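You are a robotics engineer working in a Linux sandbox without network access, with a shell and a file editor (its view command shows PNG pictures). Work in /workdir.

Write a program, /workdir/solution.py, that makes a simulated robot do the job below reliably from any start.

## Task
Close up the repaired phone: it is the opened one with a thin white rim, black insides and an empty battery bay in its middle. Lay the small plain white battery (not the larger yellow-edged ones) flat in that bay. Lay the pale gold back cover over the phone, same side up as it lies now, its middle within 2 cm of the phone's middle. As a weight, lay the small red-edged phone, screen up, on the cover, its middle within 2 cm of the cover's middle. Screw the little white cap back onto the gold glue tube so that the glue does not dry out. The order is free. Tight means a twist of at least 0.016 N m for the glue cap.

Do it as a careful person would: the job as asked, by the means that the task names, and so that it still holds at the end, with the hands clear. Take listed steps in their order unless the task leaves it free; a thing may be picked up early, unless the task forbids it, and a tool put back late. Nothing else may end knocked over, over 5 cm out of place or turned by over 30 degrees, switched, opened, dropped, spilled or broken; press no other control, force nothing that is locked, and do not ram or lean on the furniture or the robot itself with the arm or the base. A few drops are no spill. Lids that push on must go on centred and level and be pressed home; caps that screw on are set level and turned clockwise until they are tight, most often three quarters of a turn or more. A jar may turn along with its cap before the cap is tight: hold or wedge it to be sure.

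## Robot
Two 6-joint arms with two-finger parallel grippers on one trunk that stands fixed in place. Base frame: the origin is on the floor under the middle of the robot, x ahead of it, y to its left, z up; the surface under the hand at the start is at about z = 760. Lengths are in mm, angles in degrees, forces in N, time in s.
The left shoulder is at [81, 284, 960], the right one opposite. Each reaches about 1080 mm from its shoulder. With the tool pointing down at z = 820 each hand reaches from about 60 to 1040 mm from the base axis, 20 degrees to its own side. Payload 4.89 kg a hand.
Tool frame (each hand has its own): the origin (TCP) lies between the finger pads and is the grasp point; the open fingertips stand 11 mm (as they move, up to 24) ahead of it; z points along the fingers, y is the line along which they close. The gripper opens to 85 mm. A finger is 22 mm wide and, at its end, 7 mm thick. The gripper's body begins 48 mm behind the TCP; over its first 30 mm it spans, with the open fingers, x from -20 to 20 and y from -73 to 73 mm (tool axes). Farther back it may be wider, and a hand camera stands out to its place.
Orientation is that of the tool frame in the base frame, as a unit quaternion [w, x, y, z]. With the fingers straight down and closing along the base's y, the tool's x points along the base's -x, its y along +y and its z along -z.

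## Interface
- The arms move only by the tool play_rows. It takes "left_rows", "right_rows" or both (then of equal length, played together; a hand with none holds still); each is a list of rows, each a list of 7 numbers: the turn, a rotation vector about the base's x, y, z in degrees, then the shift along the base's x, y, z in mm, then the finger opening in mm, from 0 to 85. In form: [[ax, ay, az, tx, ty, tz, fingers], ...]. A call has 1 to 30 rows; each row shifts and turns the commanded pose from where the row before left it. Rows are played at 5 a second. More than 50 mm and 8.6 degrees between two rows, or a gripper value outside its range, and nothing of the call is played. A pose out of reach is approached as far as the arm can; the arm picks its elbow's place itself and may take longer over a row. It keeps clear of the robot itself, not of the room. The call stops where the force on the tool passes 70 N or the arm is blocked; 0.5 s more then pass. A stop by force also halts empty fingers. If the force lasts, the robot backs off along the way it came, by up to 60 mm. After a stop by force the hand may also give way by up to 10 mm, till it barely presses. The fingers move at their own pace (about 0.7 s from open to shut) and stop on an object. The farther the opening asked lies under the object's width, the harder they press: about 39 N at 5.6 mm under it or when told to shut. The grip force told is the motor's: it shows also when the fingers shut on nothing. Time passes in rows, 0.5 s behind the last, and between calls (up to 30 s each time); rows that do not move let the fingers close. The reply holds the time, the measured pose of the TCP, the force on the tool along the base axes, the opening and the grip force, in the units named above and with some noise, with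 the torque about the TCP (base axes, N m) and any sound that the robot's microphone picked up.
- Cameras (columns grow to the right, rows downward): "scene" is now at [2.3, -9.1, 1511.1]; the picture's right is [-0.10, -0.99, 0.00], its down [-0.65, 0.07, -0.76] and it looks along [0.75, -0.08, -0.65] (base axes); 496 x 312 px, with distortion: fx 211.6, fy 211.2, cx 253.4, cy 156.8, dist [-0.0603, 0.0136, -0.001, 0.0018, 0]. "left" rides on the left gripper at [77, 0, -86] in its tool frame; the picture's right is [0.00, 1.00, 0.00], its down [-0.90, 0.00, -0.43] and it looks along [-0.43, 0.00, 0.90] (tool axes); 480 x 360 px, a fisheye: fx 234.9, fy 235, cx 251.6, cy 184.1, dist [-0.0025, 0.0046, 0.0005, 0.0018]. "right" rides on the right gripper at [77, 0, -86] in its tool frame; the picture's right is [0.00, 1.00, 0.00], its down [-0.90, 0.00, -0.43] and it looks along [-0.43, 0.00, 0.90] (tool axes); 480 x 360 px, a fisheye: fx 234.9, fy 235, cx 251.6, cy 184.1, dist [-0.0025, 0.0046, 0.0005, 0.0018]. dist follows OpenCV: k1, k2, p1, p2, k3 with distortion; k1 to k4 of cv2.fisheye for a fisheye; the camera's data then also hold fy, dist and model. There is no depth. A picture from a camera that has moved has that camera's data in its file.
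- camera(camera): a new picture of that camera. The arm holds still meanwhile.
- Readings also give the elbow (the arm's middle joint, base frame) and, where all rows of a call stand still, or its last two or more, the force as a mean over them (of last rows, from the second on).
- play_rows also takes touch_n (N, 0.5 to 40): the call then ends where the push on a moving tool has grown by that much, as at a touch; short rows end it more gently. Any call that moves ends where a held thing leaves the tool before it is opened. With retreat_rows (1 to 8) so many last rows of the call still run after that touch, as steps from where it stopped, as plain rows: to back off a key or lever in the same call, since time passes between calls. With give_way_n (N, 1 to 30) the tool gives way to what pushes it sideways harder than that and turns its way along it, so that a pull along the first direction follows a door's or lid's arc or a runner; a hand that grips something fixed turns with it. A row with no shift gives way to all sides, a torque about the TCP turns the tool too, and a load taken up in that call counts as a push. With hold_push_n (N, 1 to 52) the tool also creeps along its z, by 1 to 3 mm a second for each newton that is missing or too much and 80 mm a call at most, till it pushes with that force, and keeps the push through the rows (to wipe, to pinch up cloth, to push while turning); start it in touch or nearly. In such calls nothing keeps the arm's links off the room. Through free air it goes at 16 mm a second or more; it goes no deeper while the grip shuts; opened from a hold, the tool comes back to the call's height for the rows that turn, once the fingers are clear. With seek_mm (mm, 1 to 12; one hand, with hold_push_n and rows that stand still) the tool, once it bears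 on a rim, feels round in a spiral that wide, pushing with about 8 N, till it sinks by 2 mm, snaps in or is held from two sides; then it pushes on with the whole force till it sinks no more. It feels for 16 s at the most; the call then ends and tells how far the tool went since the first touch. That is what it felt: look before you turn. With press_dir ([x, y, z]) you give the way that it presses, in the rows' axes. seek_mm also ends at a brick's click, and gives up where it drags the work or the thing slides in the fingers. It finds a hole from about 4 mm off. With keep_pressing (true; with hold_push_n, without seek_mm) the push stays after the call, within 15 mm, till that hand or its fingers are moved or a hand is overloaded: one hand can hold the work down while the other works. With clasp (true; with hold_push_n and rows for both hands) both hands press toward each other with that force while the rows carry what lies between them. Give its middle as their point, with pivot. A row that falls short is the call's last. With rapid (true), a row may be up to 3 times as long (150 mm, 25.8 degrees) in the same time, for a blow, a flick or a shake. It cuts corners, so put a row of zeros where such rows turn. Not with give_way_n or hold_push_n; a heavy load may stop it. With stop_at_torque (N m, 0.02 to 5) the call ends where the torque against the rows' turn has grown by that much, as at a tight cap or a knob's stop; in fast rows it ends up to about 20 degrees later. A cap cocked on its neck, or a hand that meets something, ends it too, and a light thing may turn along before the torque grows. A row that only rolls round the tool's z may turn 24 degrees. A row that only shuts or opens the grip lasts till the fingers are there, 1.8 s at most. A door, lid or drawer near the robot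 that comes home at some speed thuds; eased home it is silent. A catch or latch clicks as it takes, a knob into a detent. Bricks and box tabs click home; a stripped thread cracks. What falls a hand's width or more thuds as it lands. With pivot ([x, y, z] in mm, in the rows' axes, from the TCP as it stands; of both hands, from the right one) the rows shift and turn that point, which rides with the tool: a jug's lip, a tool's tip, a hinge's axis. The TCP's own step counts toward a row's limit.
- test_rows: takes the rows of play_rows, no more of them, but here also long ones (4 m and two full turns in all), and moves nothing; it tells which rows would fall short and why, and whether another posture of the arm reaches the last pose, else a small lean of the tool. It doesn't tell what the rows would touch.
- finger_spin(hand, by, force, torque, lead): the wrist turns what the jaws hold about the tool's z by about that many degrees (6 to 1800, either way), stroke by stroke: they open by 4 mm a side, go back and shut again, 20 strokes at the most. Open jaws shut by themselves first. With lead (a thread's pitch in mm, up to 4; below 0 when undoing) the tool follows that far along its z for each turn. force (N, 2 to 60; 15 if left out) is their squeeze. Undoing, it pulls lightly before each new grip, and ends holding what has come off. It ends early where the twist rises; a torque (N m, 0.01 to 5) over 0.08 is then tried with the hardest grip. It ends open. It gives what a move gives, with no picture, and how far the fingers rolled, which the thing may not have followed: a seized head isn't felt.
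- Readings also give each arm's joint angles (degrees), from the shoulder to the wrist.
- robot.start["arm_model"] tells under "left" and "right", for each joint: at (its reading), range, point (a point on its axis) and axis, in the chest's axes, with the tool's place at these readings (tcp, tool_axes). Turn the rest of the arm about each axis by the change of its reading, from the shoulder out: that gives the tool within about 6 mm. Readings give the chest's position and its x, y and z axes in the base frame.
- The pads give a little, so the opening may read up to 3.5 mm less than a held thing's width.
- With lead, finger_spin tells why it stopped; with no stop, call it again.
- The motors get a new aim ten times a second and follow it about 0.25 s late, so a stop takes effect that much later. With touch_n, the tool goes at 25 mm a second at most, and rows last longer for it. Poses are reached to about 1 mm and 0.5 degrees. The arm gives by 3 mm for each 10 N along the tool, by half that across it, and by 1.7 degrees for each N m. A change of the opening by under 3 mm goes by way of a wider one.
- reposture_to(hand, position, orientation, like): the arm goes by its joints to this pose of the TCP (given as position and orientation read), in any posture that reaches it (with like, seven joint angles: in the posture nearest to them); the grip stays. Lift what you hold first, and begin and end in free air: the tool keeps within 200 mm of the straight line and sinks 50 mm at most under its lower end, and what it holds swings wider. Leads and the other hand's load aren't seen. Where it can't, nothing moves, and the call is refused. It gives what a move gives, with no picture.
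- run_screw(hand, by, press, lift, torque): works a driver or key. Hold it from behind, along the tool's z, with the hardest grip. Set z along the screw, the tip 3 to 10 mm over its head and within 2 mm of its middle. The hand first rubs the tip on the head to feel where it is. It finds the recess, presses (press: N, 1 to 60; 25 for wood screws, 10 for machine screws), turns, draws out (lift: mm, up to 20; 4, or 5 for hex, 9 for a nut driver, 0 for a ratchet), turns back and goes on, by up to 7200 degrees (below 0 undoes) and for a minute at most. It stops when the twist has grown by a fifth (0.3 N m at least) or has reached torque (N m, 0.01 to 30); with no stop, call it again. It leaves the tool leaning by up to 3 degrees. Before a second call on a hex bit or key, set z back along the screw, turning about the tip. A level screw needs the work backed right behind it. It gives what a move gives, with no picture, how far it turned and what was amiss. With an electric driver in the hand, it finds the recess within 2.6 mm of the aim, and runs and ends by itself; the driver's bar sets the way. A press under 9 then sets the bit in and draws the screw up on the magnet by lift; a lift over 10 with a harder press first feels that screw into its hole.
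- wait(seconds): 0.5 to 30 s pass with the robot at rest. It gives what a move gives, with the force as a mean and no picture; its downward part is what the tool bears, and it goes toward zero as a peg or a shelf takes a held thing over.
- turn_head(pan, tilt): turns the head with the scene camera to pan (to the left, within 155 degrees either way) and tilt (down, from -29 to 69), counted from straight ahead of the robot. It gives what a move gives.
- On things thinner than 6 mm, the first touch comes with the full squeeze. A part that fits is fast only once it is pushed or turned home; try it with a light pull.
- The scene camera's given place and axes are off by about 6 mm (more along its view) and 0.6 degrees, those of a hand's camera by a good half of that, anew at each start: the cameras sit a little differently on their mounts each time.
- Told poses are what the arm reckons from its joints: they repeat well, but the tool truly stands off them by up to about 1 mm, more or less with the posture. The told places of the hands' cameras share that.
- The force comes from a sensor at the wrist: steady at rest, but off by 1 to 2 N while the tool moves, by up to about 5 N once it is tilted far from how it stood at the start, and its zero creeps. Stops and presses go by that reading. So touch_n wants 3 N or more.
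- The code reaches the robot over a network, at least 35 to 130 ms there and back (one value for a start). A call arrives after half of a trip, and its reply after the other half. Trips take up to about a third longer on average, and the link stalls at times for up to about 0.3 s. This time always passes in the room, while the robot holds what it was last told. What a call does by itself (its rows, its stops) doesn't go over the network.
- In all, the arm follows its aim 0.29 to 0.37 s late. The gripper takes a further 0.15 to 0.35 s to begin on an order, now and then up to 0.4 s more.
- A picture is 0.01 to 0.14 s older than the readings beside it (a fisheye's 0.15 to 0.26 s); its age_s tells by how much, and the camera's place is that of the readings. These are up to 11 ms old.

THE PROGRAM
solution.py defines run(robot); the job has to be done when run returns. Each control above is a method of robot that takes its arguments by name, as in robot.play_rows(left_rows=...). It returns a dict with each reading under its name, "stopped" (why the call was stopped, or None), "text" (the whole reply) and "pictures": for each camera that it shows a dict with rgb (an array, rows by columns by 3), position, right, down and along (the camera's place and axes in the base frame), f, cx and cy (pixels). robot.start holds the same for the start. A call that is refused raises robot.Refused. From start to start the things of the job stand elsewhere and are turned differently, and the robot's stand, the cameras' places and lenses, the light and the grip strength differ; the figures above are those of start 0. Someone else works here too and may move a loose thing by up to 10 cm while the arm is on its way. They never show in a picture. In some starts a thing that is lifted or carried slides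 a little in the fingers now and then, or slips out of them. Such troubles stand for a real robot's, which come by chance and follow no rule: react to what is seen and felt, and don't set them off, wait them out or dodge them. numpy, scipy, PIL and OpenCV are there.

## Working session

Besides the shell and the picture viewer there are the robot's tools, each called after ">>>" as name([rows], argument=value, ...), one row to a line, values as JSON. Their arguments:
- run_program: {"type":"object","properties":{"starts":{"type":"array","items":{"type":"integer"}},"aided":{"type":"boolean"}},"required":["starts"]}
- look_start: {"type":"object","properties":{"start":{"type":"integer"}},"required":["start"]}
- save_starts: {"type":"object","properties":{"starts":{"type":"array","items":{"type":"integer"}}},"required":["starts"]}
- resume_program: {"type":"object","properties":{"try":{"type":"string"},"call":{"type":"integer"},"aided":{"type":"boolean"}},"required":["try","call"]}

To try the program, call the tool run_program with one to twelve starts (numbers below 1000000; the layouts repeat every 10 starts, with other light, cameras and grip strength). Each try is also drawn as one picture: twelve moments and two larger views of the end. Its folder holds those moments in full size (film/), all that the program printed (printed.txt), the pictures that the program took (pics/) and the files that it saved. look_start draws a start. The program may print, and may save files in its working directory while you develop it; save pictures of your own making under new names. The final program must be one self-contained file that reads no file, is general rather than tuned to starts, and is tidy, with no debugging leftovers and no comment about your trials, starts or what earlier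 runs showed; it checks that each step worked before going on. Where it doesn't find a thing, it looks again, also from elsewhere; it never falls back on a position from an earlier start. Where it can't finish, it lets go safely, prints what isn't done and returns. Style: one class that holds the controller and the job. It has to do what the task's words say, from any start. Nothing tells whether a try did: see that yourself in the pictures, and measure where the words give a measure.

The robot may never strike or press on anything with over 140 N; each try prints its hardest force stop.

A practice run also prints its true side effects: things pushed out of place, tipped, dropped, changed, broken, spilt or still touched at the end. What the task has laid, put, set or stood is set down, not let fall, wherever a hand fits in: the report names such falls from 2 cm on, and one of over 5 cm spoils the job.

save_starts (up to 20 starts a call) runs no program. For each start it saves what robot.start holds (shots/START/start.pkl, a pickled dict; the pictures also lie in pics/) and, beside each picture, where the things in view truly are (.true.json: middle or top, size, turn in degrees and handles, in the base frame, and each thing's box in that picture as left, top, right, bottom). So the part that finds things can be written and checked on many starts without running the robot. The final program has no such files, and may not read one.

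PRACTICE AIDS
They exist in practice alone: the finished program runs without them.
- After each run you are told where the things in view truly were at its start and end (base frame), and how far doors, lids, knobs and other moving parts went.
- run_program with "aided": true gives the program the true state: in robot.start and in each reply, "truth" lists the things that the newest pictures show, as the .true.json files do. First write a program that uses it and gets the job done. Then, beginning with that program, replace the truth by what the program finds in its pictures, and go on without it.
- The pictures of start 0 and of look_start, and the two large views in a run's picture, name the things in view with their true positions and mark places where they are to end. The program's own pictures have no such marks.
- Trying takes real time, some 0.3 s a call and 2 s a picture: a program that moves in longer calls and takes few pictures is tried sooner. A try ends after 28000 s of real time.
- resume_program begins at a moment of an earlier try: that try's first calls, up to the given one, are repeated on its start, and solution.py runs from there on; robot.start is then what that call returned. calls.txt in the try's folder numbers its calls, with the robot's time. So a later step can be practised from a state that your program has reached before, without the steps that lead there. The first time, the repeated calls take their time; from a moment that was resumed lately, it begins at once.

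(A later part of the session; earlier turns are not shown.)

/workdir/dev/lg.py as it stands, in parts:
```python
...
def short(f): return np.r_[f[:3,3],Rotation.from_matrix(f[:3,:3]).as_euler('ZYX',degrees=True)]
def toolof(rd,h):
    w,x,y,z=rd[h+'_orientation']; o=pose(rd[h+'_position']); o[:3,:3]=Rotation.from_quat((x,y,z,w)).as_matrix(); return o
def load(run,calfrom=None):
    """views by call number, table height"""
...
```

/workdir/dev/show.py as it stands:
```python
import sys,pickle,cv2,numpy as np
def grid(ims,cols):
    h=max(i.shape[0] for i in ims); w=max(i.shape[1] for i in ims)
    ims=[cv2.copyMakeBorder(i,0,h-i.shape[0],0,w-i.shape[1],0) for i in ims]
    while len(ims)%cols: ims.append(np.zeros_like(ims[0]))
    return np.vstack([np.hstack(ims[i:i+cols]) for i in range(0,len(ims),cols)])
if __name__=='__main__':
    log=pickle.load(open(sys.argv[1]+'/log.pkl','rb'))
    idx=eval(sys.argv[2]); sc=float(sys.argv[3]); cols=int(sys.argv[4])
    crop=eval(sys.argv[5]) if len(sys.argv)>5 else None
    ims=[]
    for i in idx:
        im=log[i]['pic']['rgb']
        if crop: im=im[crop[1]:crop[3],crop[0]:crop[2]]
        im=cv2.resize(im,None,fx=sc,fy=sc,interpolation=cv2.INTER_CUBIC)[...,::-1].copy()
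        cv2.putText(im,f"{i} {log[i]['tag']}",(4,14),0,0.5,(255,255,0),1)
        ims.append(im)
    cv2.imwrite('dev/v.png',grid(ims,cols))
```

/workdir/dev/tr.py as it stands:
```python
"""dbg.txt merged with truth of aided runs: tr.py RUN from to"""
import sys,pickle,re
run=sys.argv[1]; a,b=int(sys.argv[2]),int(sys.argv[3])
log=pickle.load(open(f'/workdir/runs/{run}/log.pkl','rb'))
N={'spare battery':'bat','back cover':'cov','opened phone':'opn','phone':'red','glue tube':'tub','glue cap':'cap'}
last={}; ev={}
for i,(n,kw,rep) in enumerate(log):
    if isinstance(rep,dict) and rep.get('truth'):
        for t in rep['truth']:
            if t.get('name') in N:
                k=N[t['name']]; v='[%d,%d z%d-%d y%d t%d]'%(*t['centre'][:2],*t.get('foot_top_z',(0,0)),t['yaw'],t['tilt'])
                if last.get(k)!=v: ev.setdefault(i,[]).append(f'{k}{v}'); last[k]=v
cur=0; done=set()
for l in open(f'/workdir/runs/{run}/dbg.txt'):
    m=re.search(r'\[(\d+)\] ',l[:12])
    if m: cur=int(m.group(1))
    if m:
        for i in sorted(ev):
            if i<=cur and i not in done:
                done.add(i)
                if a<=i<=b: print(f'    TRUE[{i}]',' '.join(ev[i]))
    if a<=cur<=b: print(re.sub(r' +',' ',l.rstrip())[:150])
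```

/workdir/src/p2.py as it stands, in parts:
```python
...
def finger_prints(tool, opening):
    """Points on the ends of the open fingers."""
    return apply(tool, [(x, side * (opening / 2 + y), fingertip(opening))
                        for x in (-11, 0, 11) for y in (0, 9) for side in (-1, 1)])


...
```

```bash
cd /workdir && cat > dev/rd.py <<'EOF'
import sys; sys.path[:0]=['/workdir/dev']
from lg import *
log=pickle.load(open(f'/workdir/runs/{sys.argv[1]}/log.pkl','rb')); h=sys.argv[2]
for i in eval(sys.argv[3]):
    n,kw,rep=log[i]
    if isinstance(rep,str) or h+'_position' not in rep: print(i,n); continue
    t=toolof(rep,h); g=rep[h+'_opening']
    print(i,n[:4],short(t),'g',g,'gF',rep[h+'_gripper_force'],'tip %.1f'%finger_prints(t,g)[:,2].min(),'F',rep[h+'_force'],(rep['stopped'] or '')[:70])
EOF
python3 dev/rd.py 015_start32 left '[*range(84,91),*range(123,131),*range(143,149)]'; python3 dev/tr.py 015_start32 190 235; python3 dev/lg.py 015_start32 '[87,127,146]' 1.3 3
```

```text
84 play [882.6 124.5 793.1 179.8  -2.1 178.5] g 74.0 gF 0.1 tip 776.7 F [-0.7, 0.1, 0.8] stopped in row 19 (left hand): the force on the tool changed by as muc
85 play [882.4 124.6 797.2 179.3  -2.4 179. ] g 74.0 gF 0.1 tip 781.1 F [0.0, 0.1, 0.1] 
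86 play [882.4 124.5 797.3 179.8  -2.4 179. ] g 74.0 gF 0.1 tip 781.2 F [0.0, -0.2, 0.0] 
87 camera
88 play [884.6 124.9 798.2 179.8  -2.1 178.4] g 74.0 gF 0.1 tip 781.7 F [-0.3, -0.7, -0.1] 
89 play [884.7 124.8 801.5 179.8  -2.  178.2] g 50.5 gF 1.6 tip 779.4 F [0.5, -0.6, 4.8] 
90 play [884.7 124.8 801.7 179.8  -2.1 178.2] g 74.5 gF 0.0 tip 785.2 F [0.0, -0.3, -0.1] 
123 play [901.  127.8 793.6 179.6  -1.8 179.4] g 74.5 gF 0.5 tip 778.1 F [-0.5, -0.3, 0.9] stopped in row 17 (left hand): the force on the tool changed by as muc
124 play [900.9 128.7 797.5 179.5  -1.8 179.5] g 74.5 gF 0.0 tip 782.1 F [-0.5, 0.0, -0.5] 
125 play [901.1 127.9 798.4 179.5  -1.8 179.5] g 74.5 gF 0.1 tip 783.0 F [-0.6, 0.0, -0.2] 
126 play [ 902.1  128.1  798.7 -179.9   -1.9  179.7] g 74.5 gF 0.1 tip 783.4 F [-0.7, -0.1, -0.3] 
127 camera
128 play [903.  129.4 797.8 179.7  -1.8 179.5] g 74.5 gF 0.1 tip 782.4 F [-0.6, -0.1, 0.0] 
129 play [903.2 129.1 801.1 179.7  -1.9 179.4] g 50.8 gF 0.3 tip 779.8 F [0.0, -0.3, 5.2] 
130 play [902.9 129.2 801.3 179.7  -2.  179.2] g 74.5 gF 0.1 tip 785.6 F [-0.3, -0.9, -0.3] 
143 play [ 883.5  133.2  794.2 -180.    -3.   179.5] g 74.5 gF 0.1 tip 778.6 F [-0.6, 0.6, 1.0] stopped in row 17 (left hand): the force on the tool changed by as muc
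144 play [883.3 133.5 798.7 179.7  -2.9 179.9] g 74.5 gF 0.1 tip 783.4 F [-0.4, -0.1, -0.6] 
145 camera
146 play [ 885.8  132.6  798.9 -179.9   -3.   179.4] g 74.5 gF 0.1 tip 783.2 F [-1.0, -0.4, 0.2] 
147 play [ 886.   132.4  801.8 -179.8   -2.7  179.3] g 50.8 gF 1.2 tip 780.3 F [-1.2, 0.7, 5.8] 
148 play [ 885.9  132.3  802.  -179.8   -2.6  179.2] g 74.5 gF 0.0 tip 786.2 F [0.1, -0.1, -0.1] 
[195] lower 24.3 True z=792.4 tips=779.8 F=[-0.5, -0.3, 0.5]
 about battery met 0.93 d=[ 1.1 -0.2 -0.4 0. -0. 0.2]
    TRUE[201] bat[910,137 z775-780 y-91 t1]
    TRUE[202] bat[910,137 z775-780 y-91 t0]
[202] pick TROUBLE the fingers missed the battery
 recognise opened phone 0.19 [970.3 181.3 771.9 -94.6 0. 0. ]
 recognise opened phone 0.22 [931.7 109.1 772. 33. 0. 0. ]
 recognise opened phone 0.24 [ 977.9 179.9 770.6 -104.7 8.5 -16.4]
 recognise opened phone 0.26 [933.1 161.6 771.9 -39.3 0. 0. ]
 recognise opened phone 0.10 [402.9 177.2 772. -95.7 0. 0. ]
 recognise opened phone 0.12 [ 370.6 241.1 771.9 -106.1 0. 0. ]
 recognise opened phone 0.19 [378.8 85.7 765.6 -0.1 -6.2 0.1]
 recognise opened phone 0.24 [386.9 48.5 763.6 -2.2 9.1 -3.8]
 recognise opened phone 0.26 [975.1 182.2 770.8 -95.5 12.1 -14.2]
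 recognise opened phone 0.30 [974.5 183. 770.4 -94.9 12.5 -15.8]
 recognise opened phone 0.31 [974.9 182.8 771. -95.4 13.1 -14. ]
 recognise opened phone 0.32 [974.2 183.1 770.7 -94.3 12.3 -17.5]
 recognise opened phone 0.31 [974.8 183.1 770.4 -95.4 13.1 -15.3]
 recognise opened phone 0.30 [975.1 182.9 770.5 -95.5 12.7 -14.7]
 recognise opened phone 0.30 [974.4 183.4 770.7 -94.6 12.9 -16.8]
 recognise opened phone 0.31 [973.8 183.4 770.2 -94.1 12.2 -17.7]
 recognise opened phone 0.24 [932.9 161.6 771.9 -39.1 0. 0. ]
 recognise opened phone 0.23 [933.3 162.3 771.9 -39.8 0. 0. ]
 recognise opened phone 0.22 [934.3 163.4 771.9 -41.8 0. 0. ]
 recognise opened phone 0.34 [974. 183.4 770.7 -94. 12.2 -17.8]
 recognise opened phone 0.21 [419.8 175.6 772. -90.1 0. 0. ]
 recognise opened phone 0.16 [388. 210.9 772. 45. 0. 0. ]
 recognise opened phone 0.34 [359.5 481.6 760.8 89.9 0.3 -10.9]
 recognise opened phone 0.19 [425.7 586.1 772. -90.4 0. 0. ]
 recognise opened phone 0.68 [1011.2 132.9 771.6 178.8 0. 0. ]
 recognise opened phone 0.76 [1011.3 132.8 771.6 178.9 0. 0. ]
 recognise opened phone 0.25 [973.8 181.1 775.4 -98.2 1.4 -29. ]
 recognise opened phone 0.44 [916.1 134.4 766.2 -0.7 -5.3 -0.5]
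 recognise opened phone 0.30 [974.2 183.2 770.1 -94.8 12.9 -17.2]
 recognise opened phone 0.31 [974.5 183. 770.7 -94.9 12.8 -15.9]
 recognise glue tube 0.90 [ 768. -102.3 758.8 44.5 -0.9 2.5]
 share 0.00
 recognise glue cap 0.99 [ 770. -229.9 759.9 35.4 0. 0. ]
    TRUE[227] red[1148,-283 z780-788 y-92 t0]
    TRUE[228] red[515,-4 z760-770 y-90 t0]
```

View /workdir/dev/v.png

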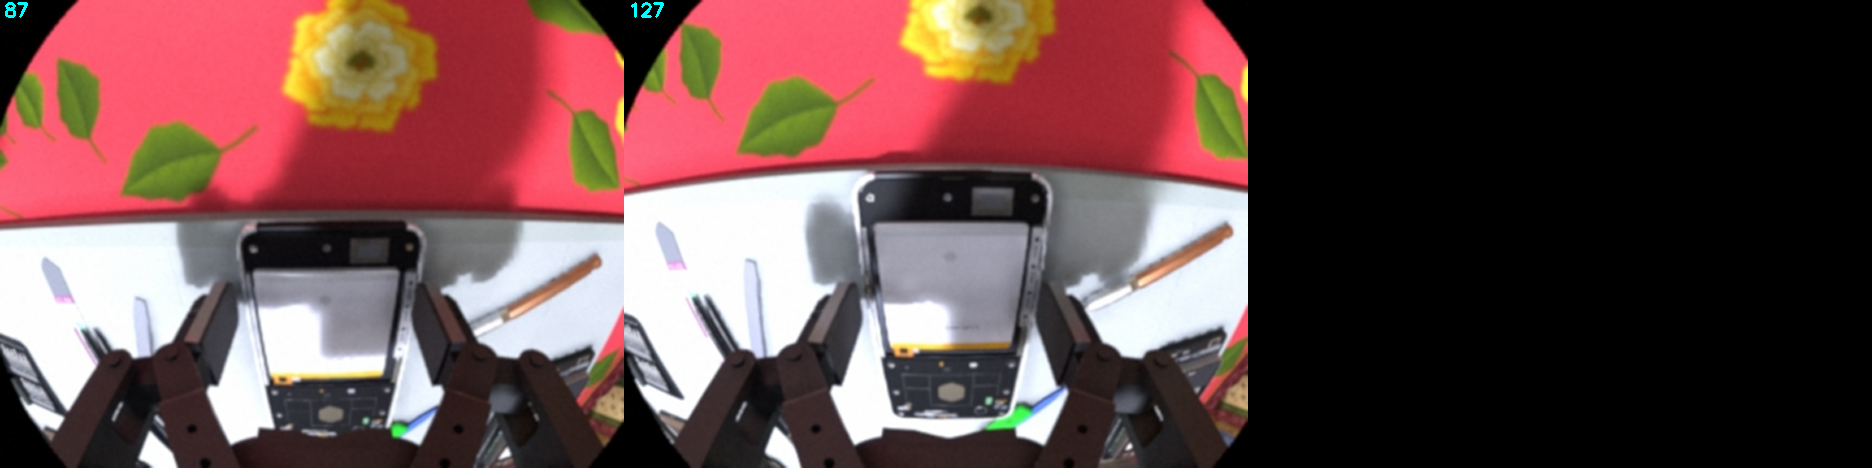

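```bash
cd /workdir && python3 dev/rd.py 015_start32 left 'range(203,222)' | cut -c1-120; python3 dev/lg.py 015_start32 'range(203,212)' 1 4; python3 dev/tr.py 015_start34 46 150
```

```text
203 play [ 903.   119.7  829.4   88.9    1.  -178.1] g 80.5 gF 0.0 tip 815.0 F [-0.5, -0.1, -0.4] 
204 play [ 892.    92.4  844.3   20.1   -0.2 -179.8] g 80.5 gF 0.0 tip 831.5 F [0.2, -0.1, -0.3] 
205 camera
206 play [895.  156.6 843.   20.   -0.1 179.9] g 85.3 gF 0.0 tip 832.2 F [-0.7, -0.5, -0.2] 
207 camera
208 play [ 892.    90.8  843.6   19.6    0.3 -179.9] g 85.3 gF 0.1 tip 832.8 F [-0.2, 0.2, 0.2] 
209 camera
210 play [894.8 156.8 843.5  20.1  -0.2 180. ] g 85.3 gF 0.0 tip 832.8 F [-0.1, -0.1, -0.3] 
211 camera
212 play [ 858.6  156.4  912.5  135.    -9.9 -179.9] g 85.3 gF 0.0 tip 900.0 F [-0.5, -0.3, -0.8] 
213 camera
214 play [ 877.2  141.1  912.9 -135.   -10.1 -180. ] g 85.3 gF 0.1 tip 900.4 F [-1.1, 0.8, -0.3] 
215 camera
216 play [ 559.6  140.3  929.6 -139.8   -0.1  180. ] g 85.3 gF 0.1 tip 918.9 F [-0.2, -0.5, -0.1] 
217 camera
218 play [ 859.7  140.5  929.3 -140.2    0.   179.9] g 85.3 gF 0.0 tip 918.5 F [-0.2, 0.4, -0.2] 
219 camera
220 play [ 811.1  315.2  930.1 -139.8    0.1 -179.9] g 85.3 gF 0.0 tip 919.3 F [-0.3, -0.2, -0.6] 
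221 camera
[46] lower 34.0 True z=782.5 tips=760.2 F=[0.2, -0.1, 1.2]
[46] table felt 760.2
 calibrate [ 1.5 1.2 -0.9 0. 0.3 -0.1] 760.2 312
[46] survey opened phone[824.5 126.6 770.9 0.2] battery[616.6 153. 758.9 160.1] red phone[615.9 62. 758.8 0.1] glue tube[ 668.2 -103.4 758.9 45. ] glu
 recognise opened phone 0.75 [824.7 127.1 771.6 0.3 0. 0. ]
 recognise battery 0.93 [617. 152.1 759.8 160.3 0. 0. ]
[57] lower 23.3 True z=774.9 tips=760.2 F=[0.1, 0.4, 0.9]
 about battery met 0.94 d=[ 0.7 -0.4 -0.2 0. -0.1 -0. ]
[65] picked battery left [ 0. -0. 19.5 -0. 0. 180. ] open 58.0 F 24.8 tool [616.5 153.1 779.9 160.1 0.3 179.9]
 about battery met 0.86 d=[ 0.3 0.1 -0.5 -0.3 -0.2 0.1]
 fit in lay opened phone met 0.88 d=[-1.4 -0. -0. 0. -0. -0. ]
    TRUE[66] bat[809,126 z789-794 y-90 t0]
    TRUE[68] bat[808,126 z786-791 y-90 t0]
    TRUE[69] bat[808,125 z785-789 y-90 t0]
    TRUE[70] bat[808,126 z785-791 y-90 t1]
    TRUE[71] bat[808,126 z778-783 y-90 t1]
[71] lower 19.0 True z=798.1 tips=778.9 F=[0.4, 0.0, 1.3]
    TRUE[72] bat[808,126 z775-780 y-90 t0]
[73] set down goal [804.8 125.9 775.6 0.3 0. 0. ]
 recognise opened phone 0.93 [823.5 127.3 771.7 0.3 0. 0. ]
 recognise battery 0.96 [805.3 125.3 775.2 0.4 -0.5 0.1]
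 recognise back cover 0.84 [428.1 100.5 759.6 0.2 0. 0. ]
    TRUE[93] red[1048,-283 z780-788 y-92 t0] red[1064,-186 z772-779 y-87 t0]
    TRUE[94] red[615,62 z760-770 y-90 t0]
[106] lower 24.0 True z=770.6 tips=759.9 F=[0.4, 0.5, 1.5]
 about back cover met 0.93 d=[-0.2 0.3 -0.3 0. 0.2 -0. ]
[114] picked back cover left [ -0. 0. 16. 180. 0. 180.] open 72.9 F 25.6 tool [ 427.5 101.1 775.9 -180. 0. -179.8]
 about back cover met 0.88 d=[ 0.1 0. -0.3 -0. 0.1 -0.1]
 fit in lay opened phone met 0.67 d=[ 0.5 -0.2 0. -0.1 -0. 0. ]
    TRUE[115] cov[823,182 z794-801 y-90 t0]
    TRUE[117] cov[823,127 z789-796 y-90 t0]
    TRUE[118] bat[808,126 z776-780 y-90 t0] cov[823,127 z780-786 y-90 t0]
[118] lower 19.0 True z=795.7 tips=780.5 F=[0.3, 0.6, 1.0]
    TRUE[119] bat[808,126 z775-780 y-90 t0]
[120] set down goal [824. 127.1 779.2 0.1 0. 0. ]
 recognise back cover 0.64 [823.8 127. 778. 0.3 -0.2 -0.9]
 recognise red phone 0.87 [616.3 61.3 759.3 0.1 0. 0. ]
[131] lower 25.9 True z=773.4 tips=760.1 F=[-0.2, 0.8, 1.4]
 about red phone met 1.00 d=[-0.1 0.4 -0.1 0. -0.1 0. ]
    TRUE[134] red[615,61 z760-771 y-90 t0]
[134] picked red phone left [ -4. 0. 20.2 180. 0. 180. ] open 62.1 F 25.7 tool [ 612.3 61.3 780.7 -179.9 -0.2 179.8]
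 about red phone met 0.84 d=[ 0.2 -0.1 -0.2 0.2 0.3 0. ]
 fit in lay back cover met 0.96 d=[ 0.6 0.3 0. 0.1 0. -0. ]
    TRUE[135] red[823,126 z793-804 y-89 t0]
    TRUE[137] red[823,128 z789-800 y-90 t0]
    TRUE[138] red[823,127 z789-800 y-90 t0]
    TRUE[139] bat[808,126 z776-780 y-90 t0] red[823,127 z783-794 y-90 t0]
[139] lower 19.0 True z=804.1 tips=785.9 F=[0.3, 0.8, 1.2]
    TRUE[140] bat[808,126 z775-780 y-90 t0] cov[824,126 z779-786 y-90 t1] red[823,127 z781-792 y-90 t1]
[141] set down goal [824.4 127.2 779. 0.4 0. 0. ]
 recognise back cover 0.09 [771.5 212. 760.1 112.6 0. 0. ]
 recognise back cover 0.24 [784.7 52.1 771.7 -90.1 0. 7.3]
 recognise back cover 0.30 [1071.2 -183.8 769.4 175.7 1.4 7.6]
 recognise opened phone 0.45 [822.1 125.9 776. 0.1 -0.7 -0.5]
 recognise opened phone 0.56 [825.4 127.5 773. 0.3 2.6 -0.7]
 recognise battery 0.16 [767. 230.8 760.1 24.9 0. 0. ]
 recognise battery 0.20 [777.2 210.7 762.8 38.7 4. 19.2]
 recognise battery 0.26 [ 774.8 -318.4 762.3 -125. 14.7 4.3]
 recognise battery 0.19 [ 771.2 -321.3 760.2 -125.8 0. 0. ]
 recognise battery 0.56 [1068.6 144.1 784.7 -1.1 0.5 0.6]
 recognise battery 0.26 [ 986.8 -326. 757.6 -80. 9.1 17.5]
 recognise battery 0.29 [ 981. -314.4 785.2 -90.4 -5. -7.1]
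 recognise opened phone 0.44 [822.1 125.8 775.9 -0.2 -0.4 -0.9]
 recognise opened phone 0.75 [823.8 123.5 772.1 0.1 0. 0. ]
 recognise battery 0.28 [ 775.4 -319.2 751.9 -125.7 -9. -1.4]
 recognise battery 0.19 [ 776.7 -320.5 760.2 -126.1 0. 0. ]
 recognise battery 0.22 [1016.1 -323.6 760.1 -92.6 0. 0. ]
 recognise battery 0.26 [ 990.6 -325.7 748. -92.7 -5.7 3.7]
 recognise battery 0.30 [ 970. -310.7 768. -104.4 16.5 -4.6]
 recognise battery 0.17 [ 994.3 -324.3 760.1 -100.3 0. 0. ]
 recognise opened phone 0.48 [822.1 125.9 775.9 -0.1 -0.4 -0.8]
 recognise battery 0.28 [ 778.9 -322.2 745.3 -126.2 12.8 -0.1]
 recognise battery 0.30 [ 774.3 -321.3 774.3 -127.3 22.9 -2.8]
 recognise battery 0.68 [1123.3 275. 775.2 -1.7 -6. 7.1]
 recognise battery 0.20 [1012.2 -323.4 760.1 -94.6 0. 0. ]
 recognise battery 0.16 [1013. -324.1 760.1 -91.8 0. 0. ]
 recognise battery 0.20 [ 764.8 -321.2 760.1 -126.2 0. 0. ]
 recognise battery 0.21 [ 770.2 -316.9 760.2 -128.2 0. 0. ]
 recognise opened phone 0.36 [825.5 125.9 772.2 0. 0. 0. ]
 recognise opened phone 0.65 [824.3 127.5 773.2 0.3 1.8 -0.1]
 recognise battery 0.30 [ 778.4 -321.6 743.9 -125.2 7.4 3.3]
 recognise battery 0.30 [ 772.2 -319.3 760.3 -126.4 0. 0. ]
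 recognise battery 0.20 [1015.8 -323.6 760.1 -93.4 0. 0. ]
 recognise battery 0.21 [ 993.5 -325.8 760.1 -95.3 0. 0. ]
 recognise opened phone 0.44 [822. 125.9 776.2 -0.1 -0.4 -0.8]
 recognise opened phone 0.61 [824.5 127.4 773.3 0.3 1.4 -0.6]
 recognise battery 0.22 [ 776.8 -323.6 760.1 -118.1 0. 0. ]
 recognise battery 0.24 [ 775.3 -321.5 760.3 -126.5 0. 0. ]
 recognise battery 0.22 [1013.2 -324. 760.1 -92.2 0. 0. ]
 recognise battery 0.22 [ 995. -323.3 760.1 -92.4 0. 0. ]
 recognise opened phone 0.35 [825.2 129. 772.3 0.9 0. 0. ]
 recognise opened phone 0.50 [825. 127.3 772.8 0.4 2.4 -0.2]
 recognise battery 0.21 [ 775.1 -318.3 760. -126.8 0. 0. ]
 recognise battery 0.20 [ 775.8 -321.5 760.3 -126. 0. 0. ]
 recognise battery 0.58 [1127.7 277.6 771.5 -4.3 -7.6 5.1]
 recognise battery 0.19 [1016.8 -326. 760.2 -90.2 0. 0. ]
 recognise battery 0.18 [ 989.2 -317.6 760.1 -107.7 0. 0. ]
 recognise opened phone 0.41 [825. 125.1 772.2 -0.1 0. 0. ]
 recognise opened phone 0.47 [825.1 127.4 772.8 0.4 2.2 -0.2]
 recognise battery 0.23 [ 782. -328.1 760.1 -126.6 0. 0. ]
 recognise battery 0.25 [ 817.1 -325.8 760.1 -126.5 0. 0. ]
 recognise battery 0.19 [1016.1 -323.9 760.2 -92.6 0. 0. ]
 recognise battery 0.22 [ 989. -316.6 760.2 -108. 0. 0. ]
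 recognise opened phone 0.27 [824.9 129.6 772.3 -1.2 0. 0. ]
 recognise opened phone 0.57 [825.6 127.1 772.4 0.3 2.7 -0.1]
 recognise battery 0.19 [ 781.2 -327.3 760.2 -131.6 0. 0. ]
 recognise battery 0.26 [ 775.8 -321.6 760.3 -126.3 0. 0. ]
 recognise battery 0.63 [1128.1 277.6 772.1 -2.6 -7.2 6. ]
 recognise battery 0.21 [1013.9 -323.9 760.1 -90.9 0. 0. ]
 recognise battery 0.16 [1008.1 -332.6 760. -125.3 0. 0. ]
 recognise opened phone 0.31 [825.1 127.3 772.2 1.7 0. 0. ]
 recognise opened phone 0.66 [824.6 127.3 773.1 0.3 1.5 -0.4]
 recognise battery 0.19 [ 779.3 -324.5 760.2 -135.7 0. 0. ]
 recognise battery 0.25 [ 773.5 -320.1 760.3 -125.6 0. 0. ]
 recognise battery 0.60 [1126.7 276. 773.1 -2.3 -7.2 6.4]
 recognise battery 0.20 [1014.6 -314.8 760.1 -95.8 0. 0. ]
 recognise battery 0.18 [ 988.7 -320.3 760.1 -104.9 0. 0. ]
 recognise opened phone 0.34 [825.8 128. 772.1 0.3 0. 0. ]
 recognise opened phone 0.64 [824.3 127.2 773.3 0.2 1.8 -0.6]
 recognise battery 0.27 [ 767.1 -312.5 753.3 -125.9 -1. -0.6]
 recognise battery 0.31 [ 774.8 -320.8 763.3 -124.6 14.8 2.7]
 recognise battery 0.54 [1130.4 279.5 770.4 -3.9 -8.6 5.4]
 recognise battery 0.19 [1016.4 -323.8 760.2 -92.1 0. 0. ]
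 recognise battery 0.17 [1007.8 -332.6 760.1 -125.4 0. 0. ]
 recognise opened phone 0.36 [844.8 125.1 772.3 -1.5 16.8 -1.8]
 recognise opened phone 0.31 [844. 126.8 770. 1.5 23.3 1.2]
 recognise opened phone 0.48 [ 910.4 -195.8 762.6 86.2 0.8 -0.8]
 recognise battery 0.30 [ 774.6 -318.9 751.2 -125.4 -12.1 -1.8]
 recognise battery 0.20 [ 773.2 -318.2 760.2 -127.1 0. 0. ]
 recognise battery 0.22 [1016.1 -323.7 760.1 -92.7 0. 0. ]
 recognise battery 0.23 [1008.2 -333.8 764.2 -124.7 13.8 1.6]
 recognise battery 0.33 [ 982.2 -316.8 785. -86.9 -10.8 -17.3]
 recognise battery 0.31 [ 983.3 -311.4 792.1 -84.3 -16.9 -2.6]
 recognise opened phone 0.40 [ 910.9 -199.7 763.1 86.5 -0.1 1.8]
 recognise opened phone 0.41 [ 998.3 -192.8 766.2 3.6 1.9 9.9]
 recognise opened phone 0.37 [ 984.4 -184.9 767.3 -14.3 -10.3 -2.3]
 recognise opened phone 0.38 [1073.4 -188.1 765.8 -175.9 1.9 -0.9]
 recognise opened phone 0.30 [ 883.5 -282.3 764.9 -85.8 2.7 -2.6]
 recognise opened phone 0.22 [ 883.9 -286.1 772.1 -87.2 0. 0. ]
 recognise opened phone 0.26 [ 989.2 -191.2 772.1 -5.5 0. 0. ]
 recognise opened phone 0.48 [1071. -180.7 764.2 -176.6 -0.3 -1.1]
 recognise battery 0.19 [ 780.5 -327.4 760.1 -128.3 0. 0. ]
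 recognise battery 0.25 [ 766.5 -313.1 773.5 -130.5 18.8 -7.9]
 recognise battery 0.23 [ 973.6 -310.1 773.1 -80.2 -14.3 -5.8]
 recognise battery 0.24 [ 995. -323.5 760.2 -92.8 0. 0. ]
 recognise opened phone 0.39 [1028.4 -172.5 772.4 -92.2 -4.5 0.8]
 recognise opened phone 0.38 [1069.4 -184.6 768.7 1.5 8.9 4.8]
 recognise opened phone 0.49 [ 910.2 -200.5 767.2 87.5 -2.8 -1.2]
 recognise battery 0.26 [ 770.9 -315.4 760. -125.9 0. 0. ]
 recognise battery 0.19 [ 769.5 -320.1 760.2 -125.9 0. 0. ]
 recognise battery 0.54 [1069.4 143.9 784. -0.8 0.6 0. ]
 recognise battery 0.20 [1014.4 -314.9 760.1 -96.4 0. 0. ]
 recognise battery 0.22 [ 994.8 -323.4 760.2 -92.2 0. 0. ]
 recognise battery 0.30 [ 780.3 -324.5 773.6 -125.1 21.1 1.2]
 recognise battery 0.23 [ 758.6 -308.2 760.7 -128.2 13.1 -3.7]
 recognise opened phone 0.37 [ 912.5 -199.5 764. 86.3 0.5 -0.1]
 recognise opened phone 0.40 [ 913.2 -195.4 762.6 85.7 1.7 1.2]
 recognise opened phone 0.47 [1003.7 -185.9 764.8 -4.1 -4.8 -1.5]
 recognise opened phone 0.46 [1084.2 -145.8 775.4 -87.8 5. -2.4]
 recognise battery 0.25 [ 766.3 -311.8 760. -126.3 0. 0. ]
 recognise battery 0.28 [ 773.5 -320.3 763.7 -125.2 19.4 1.5]
 recognise battery 0.52 [1080.4 144.6 774.6 -1.1 -5. 0.3]
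 recognise battery 0.21 [1016.7 -324.4 760.1 -90.7 0. 0. ]
 recognise battery 0.16 [ 987.8 -319.8 760.1 -117.3 0. 0. ]
 recognise battery 0.30 [ 778.8 -324. 773.4 -122.2 22.6 5.4]
 recognise battery 0.20 [ 765.4 -313.4 760.2 -124.1 0. 0. ]
 recognise opened phone 0.43 [ 911.8 -195.4 764.1 85.1 2.7 -2.3]
 recognise opened phone 0.40 [ 910.1 -196.3 765.2 86.5 2.7 1.9]
 recognise opened phone 0.30 [1035.7 -172.3 772.8 -94.1 -3.6 8.7]
 recognise opened phone 0.62 [ 911.2 -201.1 765.6 87. -1. 1. ]
 recognise opened phone 0.29 [ 911.4 -201.8 772.3 86.4 0. 0. ]
 recognise opened phone 0.34 [ 910.2 -205.4 767.5 81.7 12.6 -8.1]
 recognise opened phone 0.32 [ 973.5 -187.3 761.5 0.6 3.2 2.2]
 recognise opened phone 0.20 [ 836.4 -287.7 772.1 -123.7 0. 0. ]
 recognise opened phone 0.31 [ 973.1 -185. 768.8 -2.8 3.2 -0.1]
 recognise opened phone 0.35 [1073.9 -187.3 769.4 -175.6 4.6 -1.8]
 recognise opened phone 0.25 [ 898.2 -288.1 760.4 -102.2 7.4 -4.8]
 recognise opened phone 0.28 [ 907.5 -266.5 766.2 86.2 0.3 7. ]
 recognise opened phone 0.27 [ 911.5 -200.8 772.2 86.3 0. 0. ]
 recognise opened phone 0.34 [ 912.2 -195.4 764.1 84.8 3.5 -2. ]
 recognise opened phone 0.32 [ 898.2 -281.4 765.3 -97.2 2.5 7.6]
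 recognise opened phone 0.24 [ 907.6 -262.4 772.3 86.4 0. 0. ]
 recognise opened phone 0.47 [1073.3 -187.8 765.2 -175.7 1. -1.3]
 recognise opened phone 0.28 [ 887.8 -287.9 751.6 -93.8 -2.6 -9.5]
 recognise opened phone 0.31 [ 894.3 -209.1 773.3 70.3 -1.5 -10.6]
 recognise opened phone 0.42 [ 987.9 -184.1 786.9 -4.1 1.2 -1.2]
 recognise opened phone 0.46 [1073. -187.8 764.2 -176. -0.2 -1.6]
 recognise battery 0.21 [ 777.4 -324. 760.1 -116.8 0. 0. ]
 recognise battery 0.28 [ 773.9 -319.6 757. -126.1 3.4 -0.2]
 recognise battery 0.61 [1125.6 275.7 773.8 -2.1 -6.5 6.4]
 recognise battery 0.23 [ 996.7 -314.7 772.2 -102.6 2.2 12.7]
 recognise battery 0.21 [ 994.9 -323.4 760.2 -92.8 0. 0. ]
 recognise battery 0.22 [ 990.2 -310.5 760.2 -95. 0. 0. ]
 recognise battery 0.21 [ 990.1 -309.9 760.1 -96.4 0. 0. ]
 recognise glue tube 0.78 [ 670.2 -103.1 759.8 44.8 0. 0. ]
 share 0.00
 recognise glue cap 0.99 [ 671.4 -229.8 757.9 18. -0. -0.1]
```

View /workdir/dev/v.png

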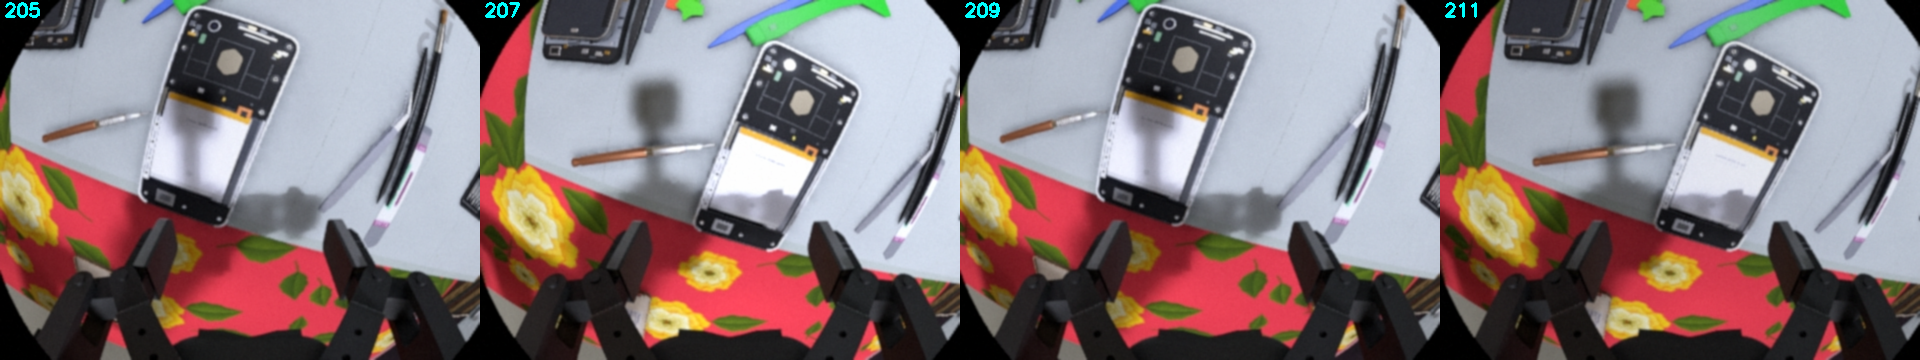

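```bash
cd /workdir; ls; wc -l src/*.py
```

```text
dev
pics
runs
shots
solution.py
src
start0
  588 src/p1.py
  792 src/p2.py
 1380 total
```

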